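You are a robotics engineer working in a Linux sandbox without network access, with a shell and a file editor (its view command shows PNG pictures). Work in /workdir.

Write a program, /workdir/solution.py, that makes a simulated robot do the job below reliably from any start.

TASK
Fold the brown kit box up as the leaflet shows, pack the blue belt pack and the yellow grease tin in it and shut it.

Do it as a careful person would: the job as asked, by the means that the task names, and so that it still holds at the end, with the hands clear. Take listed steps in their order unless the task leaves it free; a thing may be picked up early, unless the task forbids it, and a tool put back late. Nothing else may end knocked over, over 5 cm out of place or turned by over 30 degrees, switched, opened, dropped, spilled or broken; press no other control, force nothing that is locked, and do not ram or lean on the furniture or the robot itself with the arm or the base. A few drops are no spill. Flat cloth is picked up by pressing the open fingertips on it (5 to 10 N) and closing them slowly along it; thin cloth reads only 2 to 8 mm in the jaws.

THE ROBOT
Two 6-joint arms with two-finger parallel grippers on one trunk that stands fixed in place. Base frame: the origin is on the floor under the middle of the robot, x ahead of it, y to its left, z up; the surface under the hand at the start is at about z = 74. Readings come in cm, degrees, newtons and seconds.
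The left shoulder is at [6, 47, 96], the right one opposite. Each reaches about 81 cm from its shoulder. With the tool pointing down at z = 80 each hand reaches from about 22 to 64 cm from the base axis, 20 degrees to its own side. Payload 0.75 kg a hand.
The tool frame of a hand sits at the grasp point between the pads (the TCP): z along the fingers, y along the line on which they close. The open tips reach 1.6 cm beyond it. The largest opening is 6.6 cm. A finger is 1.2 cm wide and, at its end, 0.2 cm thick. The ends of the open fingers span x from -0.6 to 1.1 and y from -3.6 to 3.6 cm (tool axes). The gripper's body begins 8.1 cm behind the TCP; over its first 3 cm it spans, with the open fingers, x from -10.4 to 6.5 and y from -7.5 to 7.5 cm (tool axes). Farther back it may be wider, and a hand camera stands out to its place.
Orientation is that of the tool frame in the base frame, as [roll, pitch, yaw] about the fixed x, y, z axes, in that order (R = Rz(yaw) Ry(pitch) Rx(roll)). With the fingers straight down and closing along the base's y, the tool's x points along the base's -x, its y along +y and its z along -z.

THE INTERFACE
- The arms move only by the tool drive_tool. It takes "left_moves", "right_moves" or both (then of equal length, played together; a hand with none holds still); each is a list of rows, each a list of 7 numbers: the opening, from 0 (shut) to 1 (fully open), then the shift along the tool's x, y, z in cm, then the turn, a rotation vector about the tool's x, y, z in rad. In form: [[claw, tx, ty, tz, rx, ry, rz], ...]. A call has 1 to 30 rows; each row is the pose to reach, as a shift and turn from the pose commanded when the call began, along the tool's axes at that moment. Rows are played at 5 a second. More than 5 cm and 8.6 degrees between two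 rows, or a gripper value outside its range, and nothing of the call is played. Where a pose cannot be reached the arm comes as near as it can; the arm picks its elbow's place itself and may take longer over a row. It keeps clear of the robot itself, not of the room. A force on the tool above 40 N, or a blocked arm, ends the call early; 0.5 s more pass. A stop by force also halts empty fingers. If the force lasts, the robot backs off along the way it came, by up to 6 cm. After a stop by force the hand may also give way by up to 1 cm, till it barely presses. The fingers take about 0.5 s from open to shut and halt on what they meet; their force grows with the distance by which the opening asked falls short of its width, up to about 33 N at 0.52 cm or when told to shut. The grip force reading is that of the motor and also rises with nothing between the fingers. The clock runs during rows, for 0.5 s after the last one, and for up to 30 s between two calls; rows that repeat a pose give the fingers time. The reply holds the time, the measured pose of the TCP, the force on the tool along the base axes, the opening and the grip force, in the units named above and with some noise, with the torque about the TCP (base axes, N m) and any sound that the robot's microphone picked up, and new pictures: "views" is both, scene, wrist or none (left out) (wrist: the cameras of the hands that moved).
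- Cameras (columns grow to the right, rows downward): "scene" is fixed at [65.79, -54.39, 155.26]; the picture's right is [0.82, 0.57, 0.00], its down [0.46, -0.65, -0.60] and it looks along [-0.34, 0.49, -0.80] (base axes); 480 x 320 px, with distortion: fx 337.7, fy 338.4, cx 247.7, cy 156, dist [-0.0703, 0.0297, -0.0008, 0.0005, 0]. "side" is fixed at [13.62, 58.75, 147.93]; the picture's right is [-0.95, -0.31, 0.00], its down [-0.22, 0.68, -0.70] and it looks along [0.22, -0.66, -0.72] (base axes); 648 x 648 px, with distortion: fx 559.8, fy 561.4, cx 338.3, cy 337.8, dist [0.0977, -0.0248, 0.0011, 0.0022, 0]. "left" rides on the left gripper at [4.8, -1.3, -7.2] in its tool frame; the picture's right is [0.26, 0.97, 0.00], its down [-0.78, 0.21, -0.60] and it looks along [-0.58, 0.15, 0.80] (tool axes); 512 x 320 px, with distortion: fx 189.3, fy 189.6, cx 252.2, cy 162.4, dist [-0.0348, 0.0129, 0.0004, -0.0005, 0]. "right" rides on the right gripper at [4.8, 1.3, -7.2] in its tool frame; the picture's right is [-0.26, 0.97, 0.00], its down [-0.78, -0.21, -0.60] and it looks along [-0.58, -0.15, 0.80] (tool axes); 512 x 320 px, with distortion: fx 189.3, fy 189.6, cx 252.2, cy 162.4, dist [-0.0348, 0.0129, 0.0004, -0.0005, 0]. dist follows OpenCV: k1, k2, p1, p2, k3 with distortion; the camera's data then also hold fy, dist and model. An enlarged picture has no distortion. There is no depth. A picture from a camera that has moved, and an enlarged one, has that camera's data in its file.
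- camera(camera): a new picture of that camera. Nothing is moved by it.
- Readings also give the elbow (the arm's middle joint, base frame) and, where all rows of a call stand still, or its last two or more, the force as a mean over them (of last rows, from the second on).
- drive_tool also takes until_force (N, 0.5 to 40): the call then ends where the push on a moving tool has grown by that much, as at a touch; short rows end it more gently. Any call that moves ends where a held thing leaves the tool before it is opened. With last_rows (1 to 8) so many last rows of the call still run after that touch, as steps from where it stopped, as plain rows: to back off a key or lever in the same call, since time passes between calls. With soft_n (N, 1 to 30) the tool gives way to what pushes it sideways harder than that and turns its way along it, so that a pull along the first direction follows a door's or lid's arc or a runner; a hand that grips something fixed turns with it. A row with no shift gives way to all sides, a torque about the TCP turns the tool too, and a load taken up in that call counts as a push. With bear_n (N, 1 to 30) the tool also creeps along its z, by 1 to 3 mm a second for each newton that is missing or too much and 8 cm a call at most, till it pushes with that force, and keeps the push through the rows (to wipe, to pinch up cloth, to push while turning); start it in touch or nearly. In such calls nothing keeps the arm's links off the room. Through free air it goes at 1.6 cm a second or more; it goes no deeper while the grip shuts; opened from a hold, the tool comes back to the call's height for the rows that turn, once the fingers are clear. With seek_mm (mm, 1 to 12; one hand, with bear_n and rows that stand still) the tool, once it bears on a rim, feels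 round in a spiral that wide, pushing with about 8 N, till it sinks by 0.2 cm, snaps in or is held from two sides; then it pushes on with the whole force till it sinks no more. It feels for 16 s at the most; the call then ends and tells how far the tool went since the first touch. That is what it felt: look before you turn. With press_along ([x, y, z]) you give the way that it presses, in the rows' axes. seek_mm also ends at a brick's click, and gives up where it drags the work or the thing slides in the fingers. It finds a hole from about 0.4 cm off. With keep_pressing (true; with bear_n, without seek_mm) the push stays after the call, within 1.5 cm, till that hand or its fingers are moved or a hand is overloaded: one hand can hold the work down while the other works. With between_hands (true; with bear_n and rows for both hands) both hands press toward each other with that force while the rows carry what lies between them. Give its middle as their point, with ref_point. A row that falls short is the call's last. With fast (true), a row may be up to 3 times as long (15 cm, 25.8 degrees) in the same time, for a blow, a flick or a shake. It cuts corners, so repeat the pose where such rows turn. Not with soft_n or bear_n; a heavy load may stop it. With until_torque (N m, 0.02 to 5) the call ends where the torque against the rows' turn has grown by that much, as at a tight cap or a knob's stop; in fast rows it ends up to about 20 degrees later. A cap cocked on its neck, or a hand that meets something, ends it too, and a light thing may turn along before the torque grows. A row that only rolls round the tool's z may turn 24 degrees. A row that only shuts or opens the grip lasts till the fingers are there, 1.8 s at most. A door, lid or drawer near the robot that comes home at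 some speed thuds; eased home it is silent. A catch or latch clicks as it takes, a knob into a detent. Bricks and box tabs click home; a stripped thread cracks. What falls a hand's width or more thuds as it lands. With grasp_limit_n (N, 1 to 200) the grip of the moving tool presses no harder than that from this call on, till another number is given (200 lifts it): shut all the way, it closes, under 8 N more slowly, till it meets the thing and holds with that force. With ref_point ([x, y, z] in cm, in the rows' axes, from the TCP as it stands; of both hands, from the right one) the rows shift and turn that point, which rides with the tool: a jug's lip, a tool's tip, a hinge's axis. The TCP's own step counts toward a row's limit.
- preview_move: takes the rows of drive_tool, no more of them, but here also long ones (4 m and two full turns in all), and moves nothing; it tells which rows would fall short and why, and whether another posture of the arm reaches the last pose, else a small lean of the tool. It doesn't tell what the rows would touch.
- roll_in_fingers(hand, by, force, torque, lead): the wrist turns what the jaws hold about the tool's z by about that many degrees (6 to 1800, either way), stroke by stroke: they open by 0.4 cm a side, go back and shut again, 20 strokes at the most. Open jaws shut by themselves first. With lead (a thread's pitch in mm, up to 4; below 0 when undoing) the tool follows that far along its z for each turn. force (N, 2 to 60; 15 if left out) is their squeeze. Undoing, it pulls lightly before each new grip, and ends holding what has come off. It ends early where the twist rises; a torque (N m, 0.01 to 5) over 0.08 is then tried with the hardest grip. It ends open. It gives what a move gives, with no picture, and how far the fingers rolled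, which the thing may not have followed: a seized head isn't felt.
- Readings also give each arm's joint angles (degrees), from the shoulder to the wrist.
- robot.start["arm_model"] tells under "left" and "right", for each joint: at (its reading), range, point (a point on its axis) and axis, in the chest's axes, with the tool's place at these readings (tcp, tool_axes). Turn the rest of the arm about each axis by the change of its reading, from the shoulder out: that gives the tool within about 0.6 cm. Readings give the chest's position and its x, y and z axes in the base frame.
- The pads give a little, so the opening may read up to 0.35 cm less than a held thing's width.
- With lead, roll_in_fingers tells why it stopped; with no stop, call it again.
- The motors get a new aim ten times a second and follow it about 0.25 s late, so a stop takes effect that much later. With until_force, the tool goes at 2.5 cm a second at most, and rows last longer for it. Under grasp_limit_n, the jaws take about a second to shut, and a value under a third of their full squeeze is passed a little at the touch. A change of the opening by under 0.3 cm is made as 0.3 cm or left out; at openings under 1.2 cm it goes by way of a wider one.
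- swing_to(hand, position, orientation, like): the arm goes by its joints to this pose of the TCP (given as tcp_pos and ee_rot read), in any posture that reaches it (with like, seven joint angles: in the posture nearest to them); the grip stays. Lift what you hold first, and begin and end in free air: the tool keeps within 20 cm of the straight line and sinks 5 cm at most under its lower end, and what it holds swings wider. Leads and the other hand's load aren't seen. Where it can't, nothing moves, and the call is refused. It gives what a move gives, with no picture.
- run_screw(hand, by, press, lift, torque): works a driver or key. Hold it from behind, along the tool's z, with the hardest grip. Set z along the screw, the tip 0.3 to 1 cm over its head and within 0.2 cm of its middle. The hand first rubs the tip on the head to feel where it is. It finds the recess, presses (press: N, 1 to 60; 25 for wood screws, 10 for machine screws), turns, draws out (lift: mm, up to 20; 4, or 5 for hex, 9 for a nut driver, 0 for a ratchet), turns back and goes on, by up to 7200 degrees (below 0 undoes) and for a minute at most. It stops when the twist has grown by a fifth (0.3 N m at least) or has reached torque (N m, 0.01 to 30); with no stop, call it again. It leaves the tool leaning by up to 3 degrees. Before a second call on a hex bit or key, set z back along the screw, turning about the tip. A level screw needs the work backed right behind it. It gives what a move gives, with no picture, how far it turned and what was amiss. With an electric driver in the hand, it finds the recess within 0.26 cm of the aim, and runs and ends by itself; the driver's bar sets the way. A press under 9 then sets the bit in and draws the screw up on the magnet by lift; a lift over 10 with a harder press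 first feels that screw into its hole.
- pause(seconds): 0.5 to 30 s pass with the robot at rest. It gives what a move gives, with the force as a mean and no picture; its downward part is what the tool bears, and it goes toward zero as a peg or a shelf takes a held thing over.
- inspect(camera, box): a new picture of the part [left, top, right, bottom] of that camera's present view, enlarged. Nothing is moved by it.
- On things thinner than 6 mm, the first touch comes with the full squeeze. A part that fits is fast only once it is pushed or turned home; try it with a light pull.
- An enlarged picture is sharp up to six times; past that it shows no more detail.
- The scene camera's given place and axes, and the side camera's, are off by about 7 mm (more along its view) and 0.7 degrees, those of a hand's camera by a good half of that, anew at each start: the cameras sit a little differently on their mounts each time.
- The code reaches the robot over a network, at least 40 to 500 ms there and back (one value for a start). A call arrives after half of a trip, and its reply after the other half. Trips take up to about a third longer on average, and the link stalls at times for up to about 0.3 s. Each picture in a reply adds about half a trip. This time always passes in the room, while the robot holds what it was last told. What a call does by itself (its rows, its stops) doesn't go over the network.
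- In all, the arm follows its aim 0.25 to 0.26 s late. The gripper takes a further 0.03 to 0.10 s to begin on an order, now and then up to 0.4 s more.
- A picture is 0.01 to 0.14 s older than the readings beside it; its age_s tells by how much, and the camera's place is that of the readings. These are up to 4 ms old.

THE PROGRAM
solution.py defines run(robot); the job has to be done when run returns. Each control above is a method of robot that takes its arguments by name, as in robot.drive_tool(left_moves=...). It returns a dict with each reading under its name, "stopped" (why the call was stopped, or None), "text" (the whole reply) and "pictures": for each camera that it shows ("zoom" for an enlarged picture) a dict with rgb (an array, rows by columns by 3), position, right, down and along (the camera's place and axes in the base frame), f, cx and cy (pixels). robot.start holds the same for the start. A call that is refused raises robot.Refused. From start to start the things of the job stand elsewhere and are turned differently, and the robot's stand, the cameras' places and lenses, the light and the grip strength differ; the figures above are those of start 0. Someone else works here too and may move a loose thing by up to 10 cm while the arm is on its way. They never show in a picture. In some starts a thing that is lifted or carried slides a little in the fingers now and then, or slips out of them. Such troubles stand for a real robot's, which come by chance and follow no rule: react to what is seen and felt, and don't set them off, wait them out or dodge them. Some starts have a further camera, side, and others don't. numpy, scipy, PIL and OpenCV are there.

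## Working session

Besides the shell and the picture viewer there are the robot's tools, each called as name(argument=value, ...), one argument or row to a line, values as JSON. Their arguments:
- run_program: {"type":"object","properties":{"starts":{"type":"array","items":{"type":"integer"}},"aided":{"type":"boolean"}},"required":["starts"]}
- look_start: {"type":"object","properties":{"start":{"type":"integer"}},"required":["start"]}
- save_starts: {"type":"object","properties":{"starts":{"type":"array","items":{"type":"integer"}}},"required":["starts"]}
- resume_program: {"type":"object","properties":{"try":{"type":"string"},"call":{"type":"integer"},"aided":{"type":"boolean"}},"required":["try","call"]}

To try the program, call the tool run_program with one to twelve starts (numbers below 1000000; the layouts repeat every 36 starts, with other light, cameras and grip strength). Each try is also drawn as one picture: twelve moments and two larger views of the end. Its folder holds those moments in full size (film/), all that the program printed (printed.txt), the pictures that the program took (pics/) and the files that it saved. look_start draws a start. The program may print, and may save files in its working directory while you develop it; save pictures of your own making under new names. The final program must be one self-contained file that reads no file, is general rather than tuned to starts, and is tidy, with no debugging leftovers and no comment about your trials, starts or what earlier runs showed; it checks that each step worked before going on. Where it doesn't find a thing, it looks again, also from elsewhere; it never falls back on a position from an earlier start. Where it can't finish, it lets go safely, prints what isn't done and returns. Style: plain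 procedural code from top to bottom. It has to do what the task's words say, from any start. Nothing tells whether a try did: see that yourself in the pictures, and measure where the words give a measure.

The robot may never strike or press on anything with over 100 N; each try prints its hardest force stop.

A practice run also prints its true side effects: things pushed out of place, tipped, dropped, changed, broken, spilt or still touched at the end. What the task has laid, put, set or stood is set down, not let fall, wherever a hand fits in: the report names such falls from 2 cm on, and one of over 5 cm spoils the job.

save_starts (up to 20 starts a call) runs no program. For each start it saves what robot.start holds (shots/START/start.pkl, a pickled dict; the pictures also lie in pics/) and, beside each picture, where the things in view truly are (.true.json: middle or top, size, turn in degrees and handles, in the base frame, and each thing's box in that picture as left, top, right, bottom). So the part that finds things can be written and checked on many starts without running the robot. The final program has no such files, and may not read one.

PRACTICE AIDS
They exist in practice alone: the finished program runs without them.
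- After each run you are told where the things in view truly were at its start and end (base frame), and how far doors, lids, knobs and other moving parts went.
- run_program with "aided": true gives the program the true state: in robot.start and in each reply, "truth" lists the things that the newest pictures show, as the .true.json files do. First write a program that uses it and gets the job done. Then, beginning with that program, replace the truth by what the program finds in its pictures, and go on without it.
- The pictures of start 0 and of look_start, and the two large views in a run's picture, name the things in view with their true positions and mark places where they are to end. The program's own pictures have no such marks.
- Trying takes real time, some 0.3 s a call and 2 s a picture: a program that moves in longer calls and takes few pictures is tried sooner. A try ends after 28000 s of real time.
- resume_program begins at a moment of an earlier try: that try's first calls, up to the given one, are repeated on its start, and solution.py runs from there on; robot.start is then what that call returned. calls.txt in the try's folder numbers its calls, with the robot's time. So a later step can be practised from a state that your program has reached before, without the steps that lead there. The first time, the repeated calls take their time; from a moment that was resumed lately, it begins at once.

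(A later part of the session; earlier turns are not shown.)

```bash
cd /workdir; cat src/f_look.py src/h_shift.py
```

```text
# ---------------------------------------------------------------- choosing where to look from

def attitudes(tilts, spins):
    """The tool's axes for fingers that lean from straight down by some angles, every way round."""
    return np.array([turn(np.radians(tilt) * rot_z(heading)[0]) @ DOWN @ rot_z(spin) for tilt in tilts
                     for heading in np.linspace(0, 2 * np.pi, 1 + tilt // 3, endpoint=False)
                     for spin in np.linspace(0, 2 * np.pi, spins, endpoint=False)])


VIEWING = attitudes((0, 14, 28), 10)


def vantages(hand, eyes):
    """For each of some places, the postures in free air that put a hand's camera there."""
    card = raised(card_points())
    for eye in eyes:
        q = inverse(hand, eye - VIEWING @ now.arm[hand].camera.at, VIEWING)
        q = q[np.isfinite(joint_cost(q))]
        q = q[free_gap(hand, q, 1, card) > 3] if len(q) else q
        if len(q):
            yield eye, q


def shown(hand, eye, q, points):
    """Which points a hand's camera would show from each of some postures."""
    other = now.arm[OTHER[hand]]
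    pixels = project(now.arm[hand].camera.cam, (points - eye) @ camera_pose(hand, q)[1])
    clear = cv2.erode(past_fingers(hand, OPENING), np.ones((15, 15)))
    return sample(clear, pixels, 0) * in_sight(eye, points, balls(OTHER[hand], other.q, other.grip))


def telling_spots(eye, name, angle):
    """The spots on the table that would look different from an eye if a crease had another angle."""
    differing = silhouette(eye, now.angles, 0.7) != silhouette(eye, {**now.angles, name: angle}, 0.7)
    return np.argwhere(differing.T[..., None]) * 0.7 - (REACH, REACH, 0)


def box_views(hand, name=None):
    """Postures for a look at the box, and how well each would tell its pose and the angle of one crease."""
    R, t = box_axes()
    postures, merits = [np.zeros((0, 6))], [np.zeros(0)]
    for eye, q in vantages(hand, grid(range(-12, 13, 6), range(-14, 29, 7), (25, 33)) @ R.T + t):
        _, _, points, out = outline(in_box(eye), now.angles)
        seen = shown(hand, eye, q, points @ R.T + t)
        pulls = np.c_[out, (points[:, 0] * out[:, 1] - points[:, 1] * out[:, 0]) / 12]
        pulls *= (np.where(points[:, 2] < 1, 25, 12) / length(points - in_box(eye)))[:, None]
        merit = np.log(np.linalg.eigvalsh(np.einsum("vp,pi,pj->vij", seen, pulls, pulls))[:, 0] + 0.1)
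        if name:
            angle = now.angles[name]
            areas = [shown(hand, eye, q, telling_spots(in_box(eye), name, other) @ R.T + t).sum(1) / 2
                     for other in ((angle - 15, 0) if angle > 15 else (angle + 20, angle + 60))]
            merit += 1.5 * np.log(0.5 + np.min(areas, 0).clip(0, 15))
        postures.append(q)
        merits.append(merit - 0.5 * joint_cost(q))
    return np.vstack(postures), np.concatenate(merits)


def thing_views(hand, thing):
    """Postures for a look at a loose thing, the better the more nearly from above."""
    centre = vec(*thing.pose[:2], TABLE + 1)
    ring = centre + grid((-1, 0, 1), (-1, 0, 1), (0,)) * (thing.size / 2 + 1) @ rot_z(thing.pose[2]).T
    postures, merits = [np.zeros((0, 6))], [np.zeros(0)]
    for eye, q in vantages(hand, centre + grid(range(-18, 13, 6), range(-18, 19, 6), (21, 28))):
        postures.append(q)
        merits.append(shown(hand, eye, q, ring).sum(1) - length(eye - centre) / 5 - 0.5 * joint_cost(q))
    return np.vstack(postures), np.concatenate(merits)


def pictures_from(views, count):
    """Take pictures from the best of some postures of either hand, each time from somewhere else."""
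    views = {hand: (q, merits - 0.25 * length(q - now.arm[hand].q)) for hand, (q, merits) in views.items() if len(q)}
    for _ in range(count if views else 0):
        hand = max(views, key=lambda h: views[h][1].max())
        q, merits = views[hand]
        card = raised(card_points())
        best = np.argsort(-merits)[:60]
        best = best[free_gap(hand, q[best], 1, card) > 2]
        if len(best):
            travel(hand, q[best[0]], 1, rest=3)
            yield shoot(hand)
        merits -= 3 * np.exp(-length(q - now.arm[hand].q) / 0.5) + (len(best) == 0)


# ---------------------------------------------------------------- keeping track of the work

def free_hands():
    return [hand for hand in HANDS if not now.arm[hand].hold]


def read_box(shot, names, margin):
    """Update the box's pose and creases from a picture, if it bears them out. The named creases may be far
    from what is expected; the first of them has to be told by some margin."""
    before = now.box, now.angles
    for far in (3, 12):
        now.box = search(shot, before[0], far)
        for _ in range(2 if names else 1):
            margins = []
            for name in names:
                angle, better_by = guess_angle(shot, name, before[1][name])
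                now.angles, margins = {**now.angles, name: angle}, margins + [better_by]
            loose = [name for name, angle in now.angles.items() if angle != 0 and name not in now.locked]
            fit = fit_outline(shot, now.box, (1, 1, 0.15, 0.25, 0.25, 3), loose)
            now.box = pose_of(fit)
        if fit.share > 0.7 and fit.count > 35 and min(margins[:1], default=margin) >= margin:
            now.angles = fit.angles
            for thing in now.things:
                seen = spot_thing(shot, thing.name)
                if seen and length(seen.pose[:2] - thing.pose[:2]) > 2:
                    thing.pose = seen.pose
            return True
        now.box, now.angles = before
    return False


def look_at_box(*names):
    """See where the box is and how it is folded, from more places if need be."""
    for count, margin in ((2, 5), (3, 4), (4, -np.inf)):
        views = {hand: box_views(hand, *names[:1]) for hand in free_hands()}
        if any(read_box(shot, names, margin) for shot in pictures_from(views, count)):
            return
        for hand in HANDS:
            retire(hand)
    raise Trouble("the box can't be made out")


def look_at_thing(thing):
    """See where a loose thing is: from close by, or else in a new look round."""
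    def find(shots):
        for shot in shots:
            seen = spot_thing(shot, thing.name)
            if seen:
                thing.pose = seen.pose
                return True
        return False

    for _ in range(2):
        expected = thing.pose
        views = {hand: thing_views(hand, thing) for hand in free_hands()}
        if not (find(pictures_from(views, 3)) or find(look_round(0)) or find(look_round(1))):
            raise Trouble("the %s can't be found" % thing.name)
        if length(thing.pose[:2] - expected[:2]) < 3:
            return


# ---------------------------------------------------------------- the first look round

def look_round(attempt):
    """Pictures of the whole table from high over it."""
    for hand in HANDS:
        let_go(hand)
        travel(hand, rest_joints(hand, z=107), 1)
    for hand in HANDS[::-1]:
        s, aside = SIGN[hand], (0, 7, -7)[attempt]
        for x, y, tilt, heading, spin in ((26, 28, 0, 0, 0), (35, 27, 18, 0, -25), (30, 14, 32, 0, 0),
                                          (34, 6, 15, 40, 10), (28, 10, 0, 0, 40)):
            R = turn(np.radians(tilt) * rot_z(np.radians(s * heading - 90))[:, 0]) @ DOWN @ rot_z(np.radians(s * spin))
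            travel(hand, inverse(hand, vec(x + abs(aside) / 2, -s * (y + aside), 109), R), 1, rest=3)
            yield shoot(hand)
        travel(hand, rest_joints(hand, z=107), 1)


def fit_blank(shots, pose, far):
    fits = [fit_outline(shot, search(shot, pose, far) if far else pose, (2, 2, 1.5, 3, 3, 3)) for shot in shots]
    return [fit for fit in fits if fit.share > 0.75 and fit.count > 45]


def find_blank(shots):
    """Find the flat blank anywhere in reach, and which of its ends is the lid."""
    middle, turns = vec(38, 5, 0), np.radians(np.arange(0, 360, 5))
    scores = sum(maximum_filter(score, (3, 5, 5), mode=("wrap", "nearest", "nearest")) + 0.2 * score
                 for score in (matches(shot, middle, turns, 26) for shot in shots))
    first = best_match(scores, middle, turns)
    second = best_match(scores * (np.cos(middle[2] + turns - first[2]) < -0.9)[:, None, None], middle, turns)
    now.box, fits = max(((pose, fit_blank(shots, pose, 6)) for pose in (first, second)),
                        key=lambda found: sum(fit.count for fit in found[1]))
    return fits


def calibrate(fits):
    """Find the joints' offsets, the cameras' true places and the blank's pose that agree with all pictures."""
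    seen = []
    for fit in fits:
        eye, axes = viewpoint(fit.shot)
        lever = np.eye(6)
        lever[:3, 3:] = np.radians(np.cross((eye - fit.origin) @ fit.axes, np.eye(3)).T)
        spread = np.linalg.inv(fit.information) + lever @ np.diag(np.repeat((0.05, 0.15), 3) ** 2) @ lever.T
        seen.append((fit.shot, (fit.origin - eye) @ axes, axes.T @ fit.axes, np.linalg.inv(np.linalg.cholesky(spread))))
    doubt = np.tile(np.r_[np.radians(np.full(6, 2)), 0.25, 0.25, 0.7, np.radians(np.full(3, 0.4))], 2)

    def misses(x):
        R, t = box_axes(now.box + x[24:])
        errors = dict(zip(HANDS, (x[:24] * doubt).reshape(2, 12)))
        rows = [x[:24]]
        for shot, origin, blank, weight in seen:
            eye, axes = camera_pose(shot.hand, shot.q + errors[shot.hand][:6], errors[shot.hand][6:])
            rows.append(weight @ np.r_[(eye + axes @ origin - t) @ R, np.degrees(rotvec_of(R.T @ axes @ blank))])
        return np.concatenate(rows)

    x = least_squares(misses, least_squares(misses, np.zeros(27)).x, loss="soft_l1", f_scale=2).x
    now.box = now.box + x[24:]
    for hand, error in zip(HANDS, (x[:24] * doubt).reshape(2, 12)):
        arm = now.arm[hand]
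        arm.q = arm.q + error[:6] - arm.offset
        arm.offset, arm.camera.error = error[:6], error[6:]


def close_pictures(hand, taken):
    """Pictures of the blank from postures that differ as much as can be."""
    q, merits = box_views(hand)
    q = q[merits > merits.max() - 1.3] if len(q) else q
    chosen = [shot.q for shot in taken if shot.hand == hand] + [now.arm[hand].q]
    for _ in range(6 if len(q) else 0):
        chosen.append(q[cdist(q * (2, 2, 2, 1, 1.5, 0.7), np.array(chosen) * (2, 2, 2, 1, 1.5, 0.7)).min(1).argmax()])
    left, shots = chosen[-6:], []
    while left:
        travel(hand, left.pop(np.argmin(length(np.array(left) - now.arm[hand].q))), 1, rest=3)
        shots.append(shoot(hand))
    retire(hand)
    return shots


def survey():
    """Find the blank, the leaflet, the table's edge and the two things, and calibrate the arms on the blank."""
    for attempt in range(3):
        shots = list(look_round(attempt))
        fits = find_blank(shots)
        if {fit.shot.hand for fit in fits} != set(HANDS):
            continue
        calibrate(fits)
        now.leaflet = find_leaflet(shots, 2.5)
        for hand in HANDS:
            shots += close_pictures(hand, shots)
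        calibrate(fit_blank(shots, now.box, 3))
        fits = fit_blank(shots, now.box, 0)
        if len(fits) < 12 or max(length(fit.origin - box_axes()[1]) for fit in fits) > 1.5:
            continue
        calibrate(fits)
        now.leaflet = None
        sightings = [[seen for seen in (spot_thing(shot, name) for shot in shots) if seen] for name in SIZES]
        if all(sightings):
            now.things = [min(seen, key=lambda thing: thing.slant) for seen in sightings]
            now.leaflet = find_leaflet(shots, 0.6)
            now.edge = find_table_edge(shots)
            return
    raise Trouble("the blank and the things to pack can't be made out")

# ---------------------------------------------------------------- sliding the box

DRAG_FORCE = 11
EASY = 2.6  # for a plan that costs more, the box is first slid to a better place
SPAN = vec(1, 1, 22)  # how far the card's ends go for each change of its pose


def slide_is_clear(rim, goal, things):
    """Whether the card gets to a pose without nearing the leaflet, a loose thing or the table's edge."""
    def gaps(pose):
        R, t = box_axes(pose)
        points = rim @ R.T + t
        return vec(leaflet_gap(points).min(), table_gap(t) - 8, *(thing_gap(thing, points).min() for thing in things))

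    allowed = np.minimum(gaps(now.box) - 0.2, 1.3)
    return all((gaps(pose) >= allowed).all() for pose in np.linspace(goal, now.box, 8)[:-1])


def best_pose(jobs, things):
    """The pose within a straight slide at which the first job can be done and the next ones are easiest."""
    square = np.pi * np.round(now.box[2] / np.pi)
    poses = grid(range(27, 55, 3), range(-20, 21, 4), square + np.radians(np.arange(-84, 85, 12)))
    efforts = length((poses - now.box) * SPAN) / 20
    rim = folded(RIM_PANEL, RIM, now.angles)[::2, 0]
    best = SimpleNamespace(cost=np.inf, pose=None)
    for total, pose in zip(np.sort(efforts), poses[np.argsort(efforts)]):
        if total >= best.cost or not slide_is_clear(rim, pose, things):
            continue
        first = choose(jobs[0], pose, things, min(2 * EASY, 1 + (best.cost - total) / 2))
        total += 2 * max(0, first.cost - 1) if first.hand else np.inf
        for job in jobs[1:]:
            if total < best.cost:
                total += max(0, choose(job, pose, things, EASY).cost - 1) * 0.6
        if total < best.cost:
            best = SimpleNamespace(cost=total, pose=pose, plan=first)
    return best


def drag_holds(goal):
    """Places far apart at which both hands can press on the card all the way to a pose, or None."""
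    places = [places for name, places in (("floor", FLOOR_PLACES), ("back", LID_PLACES), ("front", FRONT_PLACES))
              if now.angles[name] < 8 and not (name == "floor" and now.packed)]
    if not places:
        return None
    ways = bundle(holds_on(np.vstack(places), DRAG_FORCE), [(raised(card_points()),)])
    options = []
    for hand in HANDS:
        costs = np.full((3, len(ways.stops)), np.inf)
        swept = np.zeros((3, len(ways.stops), len(RADII), 3))
        for k, pose in enumerate(np.linspace(now.box, goal, 3)):
            index, costs_there, swept_there = rate(hand, ways, pose, now.things, 3)
            costs[k, index], swept[k, index] = costs_there, swept_there[:, 0]
        index = np.argsort(costs.max(0))[:400]
        options.append((index, costs.max(0)[index], swept[:, index]))
    (lefts, left_costs, left_swept), (rights, right_costs, right_swept) = options
    best = 8, None
    for k, left in enumerate(lefts):
        total = left_costs[k] + right_costs + 25 / (length(ways.tip[rights, 0] - ways.tip[left, 0]) + 0.1)
        near = np.flatnonzero(total < best[0])
        if len(near):
            gaps = np.min([arm_gap(ones[near], other[k]) for ones, other in zip(right_swept, left_swept)], 0)
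            total = total[near] + tightness(gaps - 1.5, 3)
            if total.min() < best[0]:
                best = total.min(), {"left": ways.stops[left][0], "right": ways.stops[rights[near[total.argmin()]]][0]}
    return best[1]


def drag(holds, goal):
    """Press on the card with both hands and slide it to a pose."""
    for hand in HANDS:
        retire(hand)
    if all(touch_down(hand, s) for hand, s in holds.items()):
        poses = np.linspace(now.box, goal, int(length((goal - now.box) * SPAN) / 0.8) + 2)
        paths = {}
        for hand, s in holds.items():
            places = [in_world(s, pose) for pose in poses]
            ahead = 0.45 * DRAG_FORCE * unit(places[-1][0] - places[0][0] + 1e-6)
            paths[hand] = line(hand, places[:1] + [(p, R, grip, push + ahead) for p, R, grip, push in places])
        play(paths, rest=2)
        now.box = goal
    for hand in HANDS:
        let_go(hand)
    look_at_box()


def slide_box(goal):
    """Slide the box to a pose, in as many legs as it takes."""
    for hand in HANDS:
        let_go(hand)
    for _ in range(6):
        far = length((goal - now.box) * SPAN)
        if far < 1.8:
            return
        legs = (now.box + (goal - now.box) * share * min(1, 18 / far) for share in (1, 0.5, 0.25))
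        holds, leg = next(((holds, leg) for leg in legs for holds in [drag_holds(leg)] if holds), (None, None))
        if not holds:
            return
        drag(holds, leg)
```

```bash
cd /workdir; cat src/i_fold.py src/l_run.py
```

```text
# ---------------------------------------------------------------- raising walls, wings and the flap

PRISE_FORCE = 12
SKEWS = (0, 12, -12, 24, -24, 36, -36, 46, -46)
FOLDS = {"side": (155, 75), "wing": (166, 84), "flap": (130, 62), "top": (120, 35)}  # how far to bend; least rest


def along_edge(out, skew, side, lean):
    """Axes for a hand whose fingers close across an edge, with the finger on one side outermost:
    tilted along the edge by skew, and outward by lean."""
    skew, lean = np.radians([skew, lean])
    down = -np.sin(lean) * out - np.cos(lean) * UP
    return frame(np.cos(skew) * down + np.sin(skew) * vec(-out[1], out[0], 0),
                 side * (np.cos(lean) * out - np.sin(lean) * UP))


def spoke(out, angle):
    return out * np.cos(np.radians(angle)) + UP * np.sin(np.radians(angle))


def hinge(name):
    """The foot of a crease's middle, the way out from it, and how far out the edge lies that it is lifted by."""
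    panel = PANELS["inner" if name == "top" else name]
    return panel.pivot * (1, 1, 0), panel.out, ((panel.outline - panel.pivot[:2]) @ panel.out[:2]).max()


def prise_stops(name, shift, R, side, run_up=0.8):
    """The outer finger comes down on the table and slides against a flat panel's edge."""
    root, out, width = hinge(name)
    root = root + shift * PANELS[name].axis + UP * tip_drop(R)
    return [stop(root + out * (width + run_up) + 0.3 * UP, R, 1, side, bends={}),
            stop(root + out * (width + 0.8), R, 1, side, -2.5 * UP),
            stop(root + out * width, R, 1, side, -6 * out - 2 * UP),
            stop(root + width * spoke(out, 20), R, 1, side, -PRISE_FORCE * out, {name: 20}),
            stop(root + width * spoke(out, 60), R, 1, side, bends={name: 60})]


def crease_stops(name, shift, R, side):
    """The outer finger gets under a lifted panel and turns it well past upright, since card springs back."""
    def at(radius, angle, rise, push=(0, 0, 0), bends=None):
        return stop(root + radius * spoke(out, angle) + UP * rise, R, 1, side, push, bends)

    (root, out, width), most = hinge(name), FOLDS[kind(name)][0]
    root = root + shift * PANELS[name].axis + UP * tip_drop(R)
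    stops = [at(width + 0.9, 0, 0.35)]
    stops += [at(width, a, -1.4, -3 * out, {name: a} if a == 90 else None) for a in range(20, 91, 14)]
    stops += [at(width - 1.6, a, 0.6 * np.sin(np.radians(a - 90)), a / 30 * spoke(out, a + 90),
                 {name: a} if a == most else None) for a in np.linspace(90, most, 6)[1:]]
    return stops + [at(width, most - 25, 0.6), at(width, min(115, most - 25), 2.2, bends={name: 90})]


def panel_job(name, state):
    out = PANELS[name].out
    shifts = {"wing": -out[0] * vec(1, 3), "top": (0,)}.get(kind(name), (0, -3, 3))
    ways = [(abs(skew) / 90 + abs(shift) / 15 + (lean > 7) * 0.15 + (second != 10) * 0.2,
             prise_stops(name, shift, along_edge(out, skew, side, lean), side)
             + crease_stops(name, shift, along_edge(out, skew, side, second), side))
            for shift, skew, side, (lean, second) in product(shifts, SKEWS, (1, -1), ((7, 10), (7, 0), (14, 10), (14, 22)))]
    places = LID_PLACES if "lid" in chain(name) else FLOOR_PLACES
    return make_job(name, ways, holds_on(places), state)


def prise_once(hand, name, stops, top):
    """Press a fingertip against a panel's edge and lift it by friction; tell how high it got."""
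    (_, out, width), R, side, holder = hinge(name), stops[0].R, stops[0].side, OTHER[hand]

    def at(angle, facing, lift):
        press = PRISE_FORCE * np.interp(facing, (45, 75), (1, 0.3))
        return stop(root + width * spoke(out, angle), R, 1, side,
                    lift * spoke(out, facing + 90) - press * spoke(out, 0.9 * facing))

    follow(hand, stops[:3], 0.5)
    root, angle = tip_at(hand, side) - width * out, 0
    arc = [at(0, 0, -1)] + [at(a, a, a / 4) for a in (4, 8, 12)]
    for _ in range(9):
        counter = 0.5 * PRISE_FORCE * out * np.cos(np.radians(angle))
        play({hand: line(hand, [in_world(s) for s in arc], 0.6), holder: bearing(holder, counter)}, rest=0)
        here = tip_at(hand, side)
        along, high = (here - root) @ out, here[2] - root[2]
        if np.hypot(along, high) < width - 1:
            break
        angle = np.degrees(np.arctan2(high, along))
        if angle > top - 4:
            break
        arc = [at(min(angle + ahead, top), angle + 0.7 * ahead, 3.5) for ahead in (5, 10, 15)]
    clear = stops[0].tip + 0.2 * out + UP * (high + 0.3)
    back = [in_world(stop(p, R, 1, side)) for p in (here + 0.3 * (clear - here), clear)]
    play({hand: line(hand, back), holder: bearing(holder)}, rest=0)
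    return angle


def prise(hand, name, stops, top):
    approach(hand, stops[0], 1.2)
    return any(prise_once(hand, name, stops, top) > 0.65 * top for _ in range(3))


def push_home(hand, s, rounds):
    """Push on, harder or softer, till the finger has got to a stop."""
    arm, ahead = now.arm[hand], unit(s.push)
    for _ in range(rounds):
        short = (s.tip - tip_at(hand, s.side)) @ ahead
        play({hand: [step(arm.q, arm.grip, arm.push + np.clip(3 * short, -2, 3) * way(*ahead))]}, rest=1)


def raise_panel(plan):
    """Lift a panel and crease it; tell whether it stands as it should."""
    hand, name, least = plan.hand, plan.job.name, FOLDS[kind(plan.job.name)][1]
    lifting, creasing = plan.stops[:5], plan.stops[5:]
    if now.angles[name] > 14:
        approach(hand, creasing[0])
    if now.angles[name] > 14 or prise(hand, name, lifting, 72 if name == "top" else 56):
        follow(hand, creasing[:-2], 0.7)
        push_home(hand, creasing[-3], 4)
        follow(hand, creasing[-2:], rest=0)
        now.angles[name] = least + 8
    look_at_box(name, *(ear for ear in EARS if PANELS[ear].parent == name))  # creasing a side bends its ears back
    return now.angles[name] >= least


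# ---------------------------------------------------------------- turning the ears in

def ear_stops(name, state, lean, side):
    """Take an ear between the pads and turn it round its crease. Past square the jaws are eased to a fork,
    so that the hand needn't turn all the way and may lean."""
    def radial(angle):
        return vec(-s * np.sin(np.radians(angle)), end * np.cos(np.radians(angle)), 0)

    def at(angle, width, rise=0, push=0, bends=None):
        heading = np.clip(angle, 10, 125)
        across = radial(heading + 90)
        tilt = np.radians(lean * np.clip((angle - 100) / 40, 0, 1))
        R = frame(np.sin(tilt) * across - np.cos(tilt) * UP, -side * across)
        tip = vec(9.15 * s, 7.32 * end, 2.9 + rise) + 3.9 * radial(angle) + 0.6 * radial(heading)
        if angle > 100:
            return stop(tip - across * CARD / 2, R, width / OPENING, side, push * radial(angle + 90), bends)
        return stop(tip, R, width / OPENING, 0, push * across, bends)

    (_, s, end), first = name, state[name]
    stops = [at(first, 5.5, 3.5, bends={}), at(first, 5.5, bends={name: first}), at(max(first, 10), 0)]
    stops += [at(max(a, first), 0, 0, 1.5, {name: a} if a in (50, 100) else None) for a in (25, 50, 75, 100)]
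    stops += [at(115, 1.4, 0, 1.5), at(132, 1.4, 0, 2), at(150, 1.4, 0, 2.5, {name: 150, ("side", s): 90})]
    return stops + [at(120, 1.4), at(92, 1.4), at(92, 0),
                    at(92, 0, -0.6), at(90, 2, -0.6), at(90, 2, 3.5, bends={name: 90})]


def ear_job(name, state):
    ways = [(lean / 40, ear_stops(name, state, lean, side)) for lean, side in product((0, 14), (1, -1))]
    return make_job(name, ways, holds_on(FLOOR_PLACES), state)


def turn_ear(plan):
    """Turn an ear in; tell whether the pads felt it both before and after."""
    hand, name, stops = plan.hand, plan.job.name, plan.stops
    approach(hand, stops[0], 0.1)
    follow(hand, stops[:3], rest=3)
    felt = jaws(hand) > 0.08
    if felt:
        follow(hand, stops[3:10], 0.7)
        push_home(hand, stops[9], 3)
        follow(hand, stops[10:13], 0.7, rest=3)
        felt = jaws(hand) > 0.08
        follow(hand, stops[13:], rest=0)
        now.angles[name] = 83 if felt else 50
    else:
        follow(hand, stops[1::-1], rest=0)
        now.angles[name] = 50
    look_at_box(*[] if felt else [name])
    return felt


# ---------------------------------------------------------------- the front wall and its roll

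def roll_stops(skew, side):
    """Push the front wall up, turn the inner wall over the ears with one finger, squeeze, and press on top."""
    def at(y, z, lean, width, push=(0, 0), bends=None):
        R = along_edge(vec(0, -1, 0), skew, side, lean)
        return stop((0, y, z + tip_drop(R)), R, width / OPENING, -side, (0, *push),
                    bends and dict(zip(("front", "top", "inner"), bends)))

    return [at(-15.5, 1.0, 28, 0, bends=(30, 50, 3)), at(-12.5, 1.2, 28, 0), at(-10.8, 2.6, 28, 0, (3, 1)),
            at(-9.0, 3.8, 28, 0, (4, 1)), at(-8.0, 5.4, 28, 0, (5, 0), (90, 25, 3)), at(-8.0, 6.8, 28, 0, (4, 0)),
            at(-7.0, 7.8, 25, 5.4, (3, 0)), at(-5.4, 8.0, 25, 5.4, (2, -1)), at(-3.9, 7.2, 25, 5.4, (2, -2)),
            at(-3.2, 5.8, 25, 5.2, (3, -3), (90, 70, 20)), at(-3.5, 4.0, 14, 4.5, (2, -3)),
            at(-4.3, 2.6, 0, 3.5, (0, -2)), at(-5.0, 2.0, 0, 2.9), at(-5.0, 0.6, 0, 2.9, (0, -2)),
            at(-6.3, 0.6, 0, 1.6, (0, -2)), at(-6.9, 0.6, 0, 0.9, (-2, -2), (90, 90, 90)), at(-7.3, 0.6, 0, 0, (-2, -2)),
            at(-6.3, 0.6, 0, 2.2), at(-6.3, 6.5, 0, 2.2), at(-7.0, 6.5, 0, 0), at(-7.0, 5.7, 0, 0, (0, -5)),
            at(-7.0, 5.7, 0, 0, (0, -28)), at(-7.0, 5.7, 0, 0), at(-7.0, 8.0, 0, 0, bends=(90, 90, 90))]


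def front_job(name, state):
    ways = [(abs(skew) / 60 + (lean > 7) * 0.15,
             prise_stops(name, 0, along_edge(PANELS[name].out, skew, side, lean), side, 5) + roll_stops(skew, side))
            for skew, side, lean in product(SKEWS[:5], (1, -1), (7, 14))]
    return make_job(name, ways, holds_on(FLOOR_PLACES), state)


def lock_front(plan):
    """Raise the front wall and roll the inner wall in; tell whether both tabs clicked home."""
    hand, lifting, rolling = plan.hand, plan.stops[:5], plan.stops[5:]
    now.clicks = 0
    if now.angles["front"] > 20:
        approach(hand, rolling[0], 0.1)
    if now.angles["front"] > 20 or prise(hand, "front", lifting, 72):
        for first, last, rest in ((0, 6, 0), (6, 10, 1), (10, 14, 2), (14, 17, 2), (17, 22, 2), (22, 24, 0)):
            follow(hand, rolling[first:last], 0.7, rest=rest)
        now.angles.update(front=55, top=55, inner=45)
    if now.clicks >= 2:
        now.locked = [name for name in PANELS if kind(name) in ("front", "top", "inner", "side")]
        now.locked += [("ear", s, -1) for s in (1, -1)]
        now.angles.update(dict.fromkeys(now.locked, 90))
    look_at_box(*[] if now.locked else ["front"])
    return bool(now.locked)

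# ---------------------------------------------------------------- the whole job

# For each kind of crease: how the work is planned, how it is done, and the angle that it leaves.
WORK = {"side": (panel_job, raise_panel, 86), "ear": (ear_job, turn_ear, 83), "top": (panel_job, raise_panel, 51),
        "front": (front_job, lock_front, 90), "wing": (panel_job, raise_panel, 90),
        "flap": (panel_job, raise_panel, 75), "lid": (lid_job, shut_lid, 90)}


def jobs_for(names, later=()):
    """Jobs for some creases as the card is now, and for later ones as it will be by then."""
    jobs = [WORK[kind(name)][0](name, now.angles) for name in names]
    state = {**now.angles, **{name: WORK[kind(name)][2] for name in names}}
    for name in later:
        jobs.append(WORK[kind(name)][0](name, state))
        state[name] = WORK[kind(name)][2]
    return jobs


def make_room(jobs):
    """Slide the box to where the next jobs are easier; loose things that bar every such place are set aside."""
    loose = [thing.name for thing in now.things if thing.name not in now.packed]
    for aside in [[]] + [[name] for name in loose] + [loose]:
        best = best_pose(jobs, [thing for thing in now.things if thing.name in loose and thing.name not in aside])
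        if best.pose is not None:
            break
    else:
        return
    swept = best.plan.swept.reshape(-1, 3)
    needed = [card_points() @ R.T + t for R, t in map(box_axes, np.linspace(now.box, best.pose, 4))]
    needed = np.vstack(needed + [swept[swept[:, 2] < TABLE + 5]])
    if all(set_aside(thing, needed) for thing in now.things if thing.name in aside):
        slide_box(best.pose)


def next_plan(names, later=()):
    """A plan for the easiest of some creases; the box is moved first if none of them is easy where it is."""
    for limit in (EASY, 1.5 * EASY, 3 * EASY, np.inf):
        jobs = jobs_for(names)
        plan = min((choose(job, now.box, now.things, limit) for job in jobs), key=lambda plan: plan.cost)
        if plan.hand:
            return plan
        if np.isfinite(limit):
            make_room(jobs_for(names, later))
    raise Trouble("there is no room to work on the %s" % kind(names[0]))


def fold(names, later=()):
    """Fold some creases, the easiest first, each till it is seen or felt to be done."""
    names, failures = list(names), 0
    while names:
        plan = next_plan(names, later)
        try:
            done = take_hold(plan) and WORK[kind(plan.job.name)][1](plan)
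        except Trouble as trouble:
            print("Trying again, since", trouble)
            done = False
            look_at_box(plan.job.name)
        if done:
            names.remove(plan.job.name)
        failures += not done
        if failures > 6:
            raise Trouble("the %s won't fold" % kind(plan.job.name))


def pack_things():
    next_plan(["lid"])
    for hand in HANDS:
        let_go(hand)
    for thing in now.things:
        pack(thing)


def run(robot):
    now.robot, now.reading = robot, robot.start
    now.arm = {hand: SimpleNamespace(offset=np.zeros(6), hold=None) for hand in HANDS}
    now.angles = dict.fromkeys(PANELS, 0.0)
    now.box, now.leaflet, now.things, now.packed, now.locked, now.clicks = np.zeros(3), None, [], [], [], 0
    for hand in HANDS:
        note_camera(hand, robot.start["pictures"][hand])
        take_over(hand)
    steps = [("finding the blank and the things", survey),
             ("raising the sides", fold, SIDES, EARS + ["top", "front"]),
             ("turning the ears in", fold, EARS, ["top", "front"]),
             ("creasing the inner wall", fold, ["top"], ["front"]),
             ("locking the front wall", fold, ["front"]),
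             ("raising the lid's wings and flap", fold, WINGS + ["flap"], ["lid"]),
             ("packing", pack_things),
             ("shutting the lid", fold, ["lid"])]
    try:
        while steps:
            steps[0][1](*steps[0][2:])
            steps.pop(0)
        print("The box is folded, packed and shut.")
    except (Trouble, robot.Refused) as trouble:
        print("Stopped, since %s. Not done: %s." % (trouble, ", ".join(step[0] for step in steps)))
    for hand in HANDS:
        try:
            retire(hand)
        except (Trouble, robot.Refused) as trouble:
            print("The %s hand stays where it is, since %s." % (hand, trouble))
```

```bash
cd /workdir; cat src/j_pack.py src/k_lid.py; cat dev/x2.py dev/devlib.py mk.sh lg.sh rs.py
```

```text
# ---------------------------------------------------------------- carrying the loose things

GRIP_SKEWS = (0, 14, -14, 28, -28, 42, -42)
RELEASE = 5.9  # how far the jaws open to let a thing go


def pose_in_box(pose):
    return vec(*in_box(vec(*pose[:2], TABLE))[:2], pose[2] - now.box[2])


def grasps(thing, poses, floor, width):
    """For each hand and skew, the cheapest way down to a thing that lies in one of some poses of the box frame."""
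    def stops(x, y, heading, skew):
        R = along_edge(rot_z(heading)[:, 1], skew, 1, 0)
        tip = vec(x, y, floor + tip_drop(R)) + 0.9 * R[:, 2] * (1, 1, 0)
        return [stop(tip + UP * height, R, width / OPENING, bends={}) for height in (8.5 - floor, 0.3)]

    headings = np.radians(np.arange(0, 360, 180 if thing.size[0] > OPENING else 20))
    options = list(product(poses, headings, GRIP_SKEWS))
    ways = bundle([(abs(skew) / 80, stops(x, y, yaw + heading, skew)) for (x, y, yaw), heading, skew in options],
                  [(raised(card_points()),)] * 2)
    others = [other for other in now.things if other is not thing]
    return {(hand, options[i][2]): SimpleNamespace(cost=cost, stops=ways.stops[i], pose=options[i][0])
            for hand in HANDS for i, cost in list(zip(*rate(hand, ways, now.box, others)[:2]))[::-1]}


def plan_carry(thing, targets, floor):
    """The hand, the way to take a thing and the way to set it down level in one of some poses; or None."""
    picks, puts = grasps(thing, [pose_in_box(thing.pose)], 0, OPENING), grasps(thing, targets, floor, RELEASE)
    best = min(picks.keys() & puts.keys(), key=lambda key: (picks[key].cost + puts[key].cost, key), default=None)
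    return best and (best[0], picks[best], puts[best])


def carry(thing, targets, floor):
    """Take a thing and set it down in one of some poses; tell whether it stayed in the fingers till then."""
    def holding():
        return abs(jaws(hand) - (thing.size[1] - 0.2)) < 0.6

    def gripping(s, push=0):
        return stop(s.tip, s.R, 0, 0, -push * UP)

    hand, pick, put = plan_carry(thing, targets, floor)
    retire(OTHER[hand])
    approach(hand, pick.stops[0], 0)
    follow(hand, pick.stops, rest=2)
    if tip_at(hand)[2] - pick.stops[1].tip[2] < 0.9:
        follow(hand, [gripping(pick.stops[1])], rest=4)
    held = holding()
    if held:
        others, now.things = now.things, [other for other in now.things if other is not thing]
        try:
            follow(hand, [gripping(pick.stops[0])], 1.2, carrying=True)
            play({hand: route(hand, inverse(hand, *in_world(gripping(put.stops[0]))[:2]), 0)}, carrying=True)
            follow(hand, [gripping(put.stops[1], 2)], rest=2, carrying=True)
            held = holding()
        except Trouble:
            held = False
        now.things = others
    p, R = forward(hand, now.arm[hand].q)
    height = put.stops[0].tip[2] - tip_at(hand)[2]
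    play({hand: line(hand, [(p, R, RELEASE / OPENING)])}, rest=3)
    play({hand: line(hand, [(p + UP * max(height, 0), R, RELEASE / OPENING)])}, rest=0)
    if held:
        thing.pose = vec(*world(*put.pose[:2], 0)[:2], put.pose[2] + now.box[2])
    return held


def free_places(thing, keep_clear):
    """Poses in the box frame, nearest to the robot's middle, where a thing can lie away from some points."""
    spots = grid(range(24, 60, 3), range(-42, 43, 3), (TABLE,))
    R, t = box_axes()
    taken = np.vstack([keep_clear, card_points() @ R.T + t])
    free = cKDTree(taken[:, :2]).query(spots[:, :2])[0] > thing.size[0] / 2 + 4
    free &= (table_gap(spots) > 6) & (leaflet_gap(spots) > 9)
    free &= ((spots @ now.edge.axes >= now.edge.low) & (spots @ now.edge.axes <= now.edge.high))[:, :2].all(1)
    for other in now.things:
        free &= thing_gap(other, spots) > (8 if other is not thing else 1)
    spots = sorted(spots[free], key=lambda spot: length(spot - (38, 0, TABLE)) + 0.5 * length(spot[:2] - thing.pose[:2]))
    return [pose_in_box(vec(x, y, yaw)) for x, y, _ in spots[:10] for yaw in np.radians((0, 45, 90, 135))]


def set_aside(thing, keep_clear):
    """Put a thing on a free place of the table; tell whether that worked."""
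    for _ in range(3):
        look_at_thing(thing)
        places = free_places(thing, keep_clear)
        if not (places and plan_carry(thing, places, 0)):
            return False
        if carry(thing, places, 0):
            return True
    return False


def lies_inside(thing):
    x, y, yaw = pose_in_box(thing.pose)
    half = np.abs(rot_z(yaw)) @ thing.size / 2 if thing.size[0] > OPENING else thing.size / 2
    return abs(x) + half[0] < 10 and abs(y) + half[1] < 8.4


def pack(thing):
    """Put a thing on the box's floor, in the half that is free, and see that it lies there."""
    for _ in range(7):
        look_at_thing(thing)
        if lies_inside(thing):
            now.packed.append(thing.name)
            return
        taken = [np.sign(pose_in_box(other.pose)[0]) for other in now.things if other.name in now.packed]
        targets = [vec(3.6 * s, 0.4, np.pi / 2) for s in (1, -1) if s not in taken]
        if plan_carry(thing, targets, CARD):
            carry(thing, targets, CARD)
        elif not set_aside(thing, np.zeros((0, 3))):
            break
    raise Trouble("the %s can't be put in the box" % thing.name)

# ---------------------------------------------------------------- shutting the lid

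BACK = vec(0, 1, 0)
LID_REACH = 19.75  # from the back wall's foot to the flap's fold, when flat
SWING = ((14, 0), (22, 2), (30, 5), (42, 7), (54, 8), (66, 9), (78, 10), (90, 11),
         (90, 24), (90, 36), (90, 48), (90, 58))  # the back wall's and the lid's creases on the way


def under_lid(R, back, lid, depth, force=1.0, checked=False):
    """Shut fingers behind the lid, some way down from the flap's fold. While the lid is flatter than
    the fingers lean, it is their side that carries the fold."""
    A, t = placements({**now.angles, "back": back, "lid": lid})["lid"]
    if back + lid < 63:
        tip = A @ vec(0, 27.36, 0) + t + 0.3 * BACK + depth * turn(vec(np.radians(21), 0, 0)) @ R[:, 2]
    else:
        tip = A @ vec(0, 27.36 - depth, -0.25) + t
    return stop(tip, R, 0, 0, force * spoke(BACK, back + lid + 90), {"back": back, "lid": lid} if checked else None)


def lid_stops(skew, side):
    """The lid is lifted by the flap's fold till it stays up a little; then the fingers get under it and swing it."""
    R, under = along_edge(BACK, skew, side, 20), along_edge(BACK, skew, side, 48)
    root = vec(0, 7.65, tip_drop(R))
    stops = [stop(root + BACK * (LID_REACH + 1.8) + 0.3 * UP, R, 1, side, bends={"flap": 90}),
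             stop(root + BACK * (LID_REACH + 0.8), R, 1, side, -2.5 * UP),
             stop(root + BACK * LID_REACH, R, 1, side, -5 * BACK - 2 * UP)]
    stops += [stop(root + LID_REACH * spoke(BACK, a), R, 1, side, bends={"back": a}) for a in (35, 70)]
    stops += [stop((0, 31, 2), under, 0, bends={"back": 20})]
    stops += [under_lid(under, back, lid, np.interp(back, (22, 90), (4.2, 3.6)), min(lid, 1), lid in (8, 24, 58))
              for back, lid in SWING]
    return stops + [under_lid(under, 90, lid, 3.6, 2, lid == 78) for lid in (66, 70, 74, 78, 90)]


def guide_stops(skew, side, lean):
    """The other hand holds the box by its front wall, then steers the flap in behind that wall."""
    R = along_edge(-BACK, skew, side, lean)
    path = [(-7.6, 5.9, 0), (-9, 7, 0), (-9, 8.8, 0), (-5.6, 8.8, 3), (-6, 7.9, 3), (-6.2, 7.2, 3), (-6.4, 6.6, 3),
            (-6.5, 6.3, 3), (-9, 7, 0)]
    return ([stop((0, -7.4, 5.6 + tip_drop(R)), R, 0, 0, (0, 6, -HOLD_FORCE), {})]
            + [stop((0, y, z), R, 0, 0, (0, push, 0), {} if y == -5.6 else None) for y, z, push in path])


def lid_job(name, state):
    ways = [(abs(skew) / 40, lid_stops(skew, side)) for skew, side in product(SKEWS[:5], (1, -1))]
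    holds = [(abs(skew) / 60 + (lean > 30) * 0.2, guide_stops(skew, side, lean))
             for skew, side, lean in product(SKEWS[:7], (1, -1), (30, 40))]
    job = make_job(name, ways, holds, state)
    job.hold.costs = dict.fromkeys(HANDS, vec(*(cost for cost, _ in holds)))  # these fingers are meant to touch
    return job


def lift_lid(hand, stops):
    """Lift the flat lid by friction on the flap's fold till the back wall's crease gives, and let it down again."""
    def at(angle, press, lift=0):
        return stop(root + LID_REACH * spoke(BACK, angle), R, 1, side,
                    lift * spoke(BACK, angle + 90) - press * spoke(BACK, angle))

    R, side = stops[0].R, stops[0].side
    approach(hand, stops[0], 1.2)
    follow(hand, stops[:3], 0.5)
    root = tip_at(hand, side) - LID_REACH * BACK
    for angles in ((0,), (1, 2, 3, 5), (8, 12, 16), (20, 25, 30), (36, 42, 48), (54, 60, 66, 70)):
        follow(hand, [at(a, np.interp(a, (8, 30, 60), (8, 4, 1.5)), min(a / 2, 1.3) - (a == 0)) for a in angles], rest=0)
    clear = root + (LID_REACH + 1) * spoke(BACK, 17)
    follow(hand, [at(a, 2) for a in np.linspace(66, 20, 9)] + [stop(clear + d, R, 1, side) for d in (0, vec(0, 1, 7))])
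    now.angles["back"] = 20
    look_at_box("back")


def shut_lid(plan):
    """Swing the lid over, steer its flap in and press it down; tell whether it stays shut."""
    hand, guide = plan.hand, OTHER[plan.hand]
    if now.angles["back"] < 13:
        lift_lid(hand, plan.stops)
    if now.angles["back"] < 13 or not now.arm[guide].hold:
        return False
    passed = sum(back + lid < now.angles["back"] + now.angles["lid"] - 22 for back, lid in SWING[:-3])
    swing, closing = plan.stops[6 + passed:18], plan.stops[18:]
    entry = stop(swing[0].tip + 7 * BACK, swing[0].R, 0)
    approach(hand, entry, 0.5)
    follow(hand, [entry] + swing, 1.0)
    now.arm[guide].hold = None
    follow(guide, plan.holds[1:5], 0.5)
    for lowering, steering in zip(closing, plan.holds[5:9]):
        play({hand: line(hand, [in_world(lowering)], 0.5), guide: line(guide, [in_world(steering)], 0.5)})
    follow(guide, plan.holds[9:])
    follow(hand, closing[-1:], 0.5)
    push_home(hand, closing[-1], 2)
    down = tip_at(hand)[2] - closing[-1].tip[2] < 0.7
    follow(hand, [stop(closing[-1].tip + 3 * UP, closing[-1].R, 0)], 0.3)
    now.angles.update(back=90, lid=90, flap=90)
    retire(guide)
    look_at_box("lid")
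    return down and now.angles["lid"] > 84 and now.angles["back"] > 82

import traceback
sh=lambda n:n if isinstance(n,str) or n is None else n[0][0]+''.join('+-'[k<0] for k in n[1:])
def things_true(): upd(); return [(TR[n]['centre'],TR[n]['yaw'],TR[n].get('tilt')) for n in ('blue belt pack','yellow grease tin') if n in TR]
def _act(r,plan): log('DONE' if r else 'FAILED',sh(plan.job.name),'| true',angs(),'| mine',mine(),'|',deg(now.box),tbox())
for _n in ('raise_panel','turn_ear','lock_front','shut_lid'): hook(_n,after=_act)
WORK={k:(a,globals()[b.__name__],c) for k,(a,b,c) in WORK.items()}
def _hold(plan):
    s=plan.stops[0]; log('PLAN',sh(plan.job.name),plan.hand,'%.1f'%plan.cost,s.tip,s.R[:,2],s.side,'hold',plan.holds[0].tip,plan.holds[0].R[:,2],'cpu %.0f'%time.process_time())
hook('take_hold',before=_hold,after=lambda r,p: r or log('HOLD FAILED'))
LF=[None,None]
hook('fit_outline',after=lambda r,*a: LF.__setitem__(0,r))
hook('guess_angle',after=lambda r,sht,n,e: kind(n)!='ear' and LF.__setitem__(1,r))
def _rb(r,shot,names,m):
    if not r: log('  read_box failed',shot.n,shot.hand,[sh(n) for n in names],'share %.2f'%LF[0].share,LF[0].count,names and np.array(LF[1]))
hook('read_box',after=_rb)
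hook('slide_box',before=lambda g: log('SLIDE',deg(now.box),'->',deg(g)))
hook('drag',after=lambda r,h,g: log('drag',deg(g),'got',deg(now.box),tbox(),[s.tip[:2] for s in h.values()]))
hook('prise_once',after=lambda r,*a: log('  prise %.0f'%r))
hook('lift_lid',after=lambda r,*a: log('  lift',angs(),'|',mine()))
hook('carry',after=lambda r,t,*a: log('CARRY',t.name,r,deg(t.pose),things_true()))
hook('look_at_thing',after=lambda r,t: log('  seen',t.name,deg(t.pose),deg(pose_in_box(t.pose))))
hook('survey',after=lambda r: log('leaflet',now.leaflet.foot,'edge',now.edge.axes[:,0],'%.1f'%now.edge.distance,[deg(t.pose) for t in now.things]))
_print=print
def print(*a,**k):
    if 'file' in k: return _print(*a,**k)
    _print(*a); log('PRINT',*a)
_run=run
def run(robot):
    try: _run(robot)
    except Exception: log(traceback.format_exc()); raise
    finally: log('END',angs(),things_true()); dump()
import copy,base64
def _ck(*a):
    st={k:v for k,v in vars(now).items() if k not in ('robot','reading')}
    pickle.dump(st,open('ck_%.1f.pkl'%now.reading['time'],'wb'))
hook('next_plan',before=_ck); hook('pack',before=_ck)
VERBOSE=set(); INOP=[None]
_follow=follow
def some(keys): return ' '.join(w for w in angs().split() if w.split('=')[0] in keys.split())
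def heard(): return re.findall('heard:.*',now.reading['text'])
def follow(hand,stops,pace=0.8,**o):
    if INOP[0] is None: return _follow(hand,stops,pace,**o)
    for i,s in enumerate(stops):
        _follow(hand,[s],pace,**{**o,'rest':o.get('rest',1) if i==len(stops)-1 else 0})
        log('    ',hand[0],s.tip,'off',tip_at(hand,s.side)-s.tip,'w %.1f'%jaws(hand),some(INOP[0]),*heard())
def verbose(fn,keys,cond=lambda p:True):
    def b(p,*a):
        if cond(p): upd(now.robot.camera(camera='scene')); INOP[0]=keys
    hook(fn,before=b,after=lambda *a: INOP.__setitem__(0,None))
    global WORK; WORK={k:(a,globals()[b.__name__],c) for k,(a,b,c) in WORK.items()}
def restore(robot,blob):
    vars(now).update(pickle.loads(base64.b64decode(blob))); now.robot=Spy(robot); now.reading=robot.start
class Spy:
    def __init__(s,r): s.r=r; s.Refused=r.Refused; s.start=r.start
    def __getattr__(s,n):
        def f(*a,**k):
            r=getattr(s.r,n)(*a,**k)
            if n!='camera':
                with open('texts.txt','a') as o: _print('%.1f'%r['time'],n,{h:len(k.get(h+'_moves',[])) for h in HANDS},r['text'].split('time')[0].replace('\n',' | '),*[(r[h+'_joint angles'],r[h+'_force']) for h in HANDS],file=o)
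            return r
        return f
_run2=run
def run(robot): _run2(Spy(robot))

import pickle, time, os
np.set_printoptions(precision=2, suppress=True, linewidth=220)
def log(*a):
    with open('log.txt','a') as f: print('%5.0f'%now.reading.get('time',0),*a,file=f)
TR={}
KEY={'left side':('side',-1),'right side':('side',1),'left front ear':('ear',-1,-1),'right front ear':('ear',1,-1),'left back ear':('ear',-1,1),'right back ear':('ear',1,1),'front wall':'front','wall top':'top','inner wall':'inner','back wall':'back','lid':'lid','left lid wing':('wing',-1),'right lid wing':('wing',1),'lid flap':'flap'}
SH={'left side':'LS','right side':'RS','left front ear':'LF','right front ear':'RF','left back ear':'LB','right back ear':'RB','front wall':'FW','wall top':'WT','inner wall':'IW','back wall':'BW','lid':'LID','left lid wing':'LW','right lid wing':'RW','lid flap':'FL'}
def upd(r=None):
    r=r or now.reading
    for t in r.get('truth') or []: TR[t['name'].replace('brown kit box ','')]=t
def angs():
    upd(); return ' '.join(f"{s}={TR[n]['now']:.0f}" for n,s in SH.items() if n in TR and abs(TR[n]['now'])>0.9)
def mine():
    return ' '.join(f"{s}={now.angles[KEY[n]]:.0f}" for n,s in SH.items() if abs(now.angles[KEY[n]])>0.9)
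def deg(p): return vec(p[0],p[1],np.degrees(p[2]))
def tbox():
    upd(); b=TR.get('brown kit box'); return b and (b['centre'][:2],b['yaw'],b['tilt'])
def hook(name,before=None,after=None):
    f=globals()[name]
    def g(*a,**k):
        if before: before(*a,**k)
        r=f(*a,**k)
        if after: after(r,*a,**k)
        return r
    g.__name__=name; globals()[name]=g
SHOTS=[]
def _develop(r,hand,cam): SHOTS.append((hand,cam,{h:now.arm[h].q.copy() for h in HANDS},{h:now.arm[h].grip for h in HANDS},now.box.copy(),dict(now.angles),{h:(now.arm[h].offset,now.arm[h].camera.error) for h in HANDS})); r.n=len(SHOTS)-1
hook('develop',after=_develop)
def _cal(r,fits): pass
hook('calibrate',after=_cal)
def dump():
    pickle.dump((SHOTS,TR),open('data.pkl','wb'))
#!/bin/bash
cd /workdir; cat src/[a-y]_*.py dev/devlib.py "$@" > solution.py; python3 -m py_compile solution.py
#!/bin/bash
# lg.sh [grep -v pattern] [width]: logs of the last run
cd /workdir; n=$(ls runs | tail -1 | cut -c1-3); for d in runs/${n}_*; do echo "== $d"; grep -v "${1:-^$}" $d/log.txt | cut -c1-${2:-200}; done
#!/usr/bin/env python3
# rs.py run time extra.py : builds solution.py that restores the checkpoint and calls exp()
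import sys,glob,base64,pickle,subprocess,re
run,t=sys.argv[1],float(sys.argv[2])
f=min(glob.glob(f'runs/{run}/ck_*.pkl'),key=lambda f:abs(float(f.split('ck_')[1][:-4])-t)); T=float(f.split('ck_')[1][:-4])
st=pickle.load(open(f,'rb'))
for a in st['arm'].values(): a.camera.cam={**a.camera.cam,'rgb':a.camera.cam['rgb'][...,:0]}; a.camera.cam.pop('truth',None)
open('v/resume.py','w').write('''
def run(robot):
    restore(robot,%r)
    try: exp()
    except Exception: log(traceback.format_exc())
    finally: log('END',angs(),things_true()); dump()
'''%base64.b64encode(pickle.dumps(st)))
subprocess.run(['./mk.sh','dev/x2.py','v/resume.py']+sys.argv[3:])
L=open(f'runs/{run}/calls.txt').read().split('\n')
print(T,[l[:60] for l in L if any(abs(float(x)-T)<0.16 for x in re.findall(r'\d+\.\d+',l[:60]))])
```

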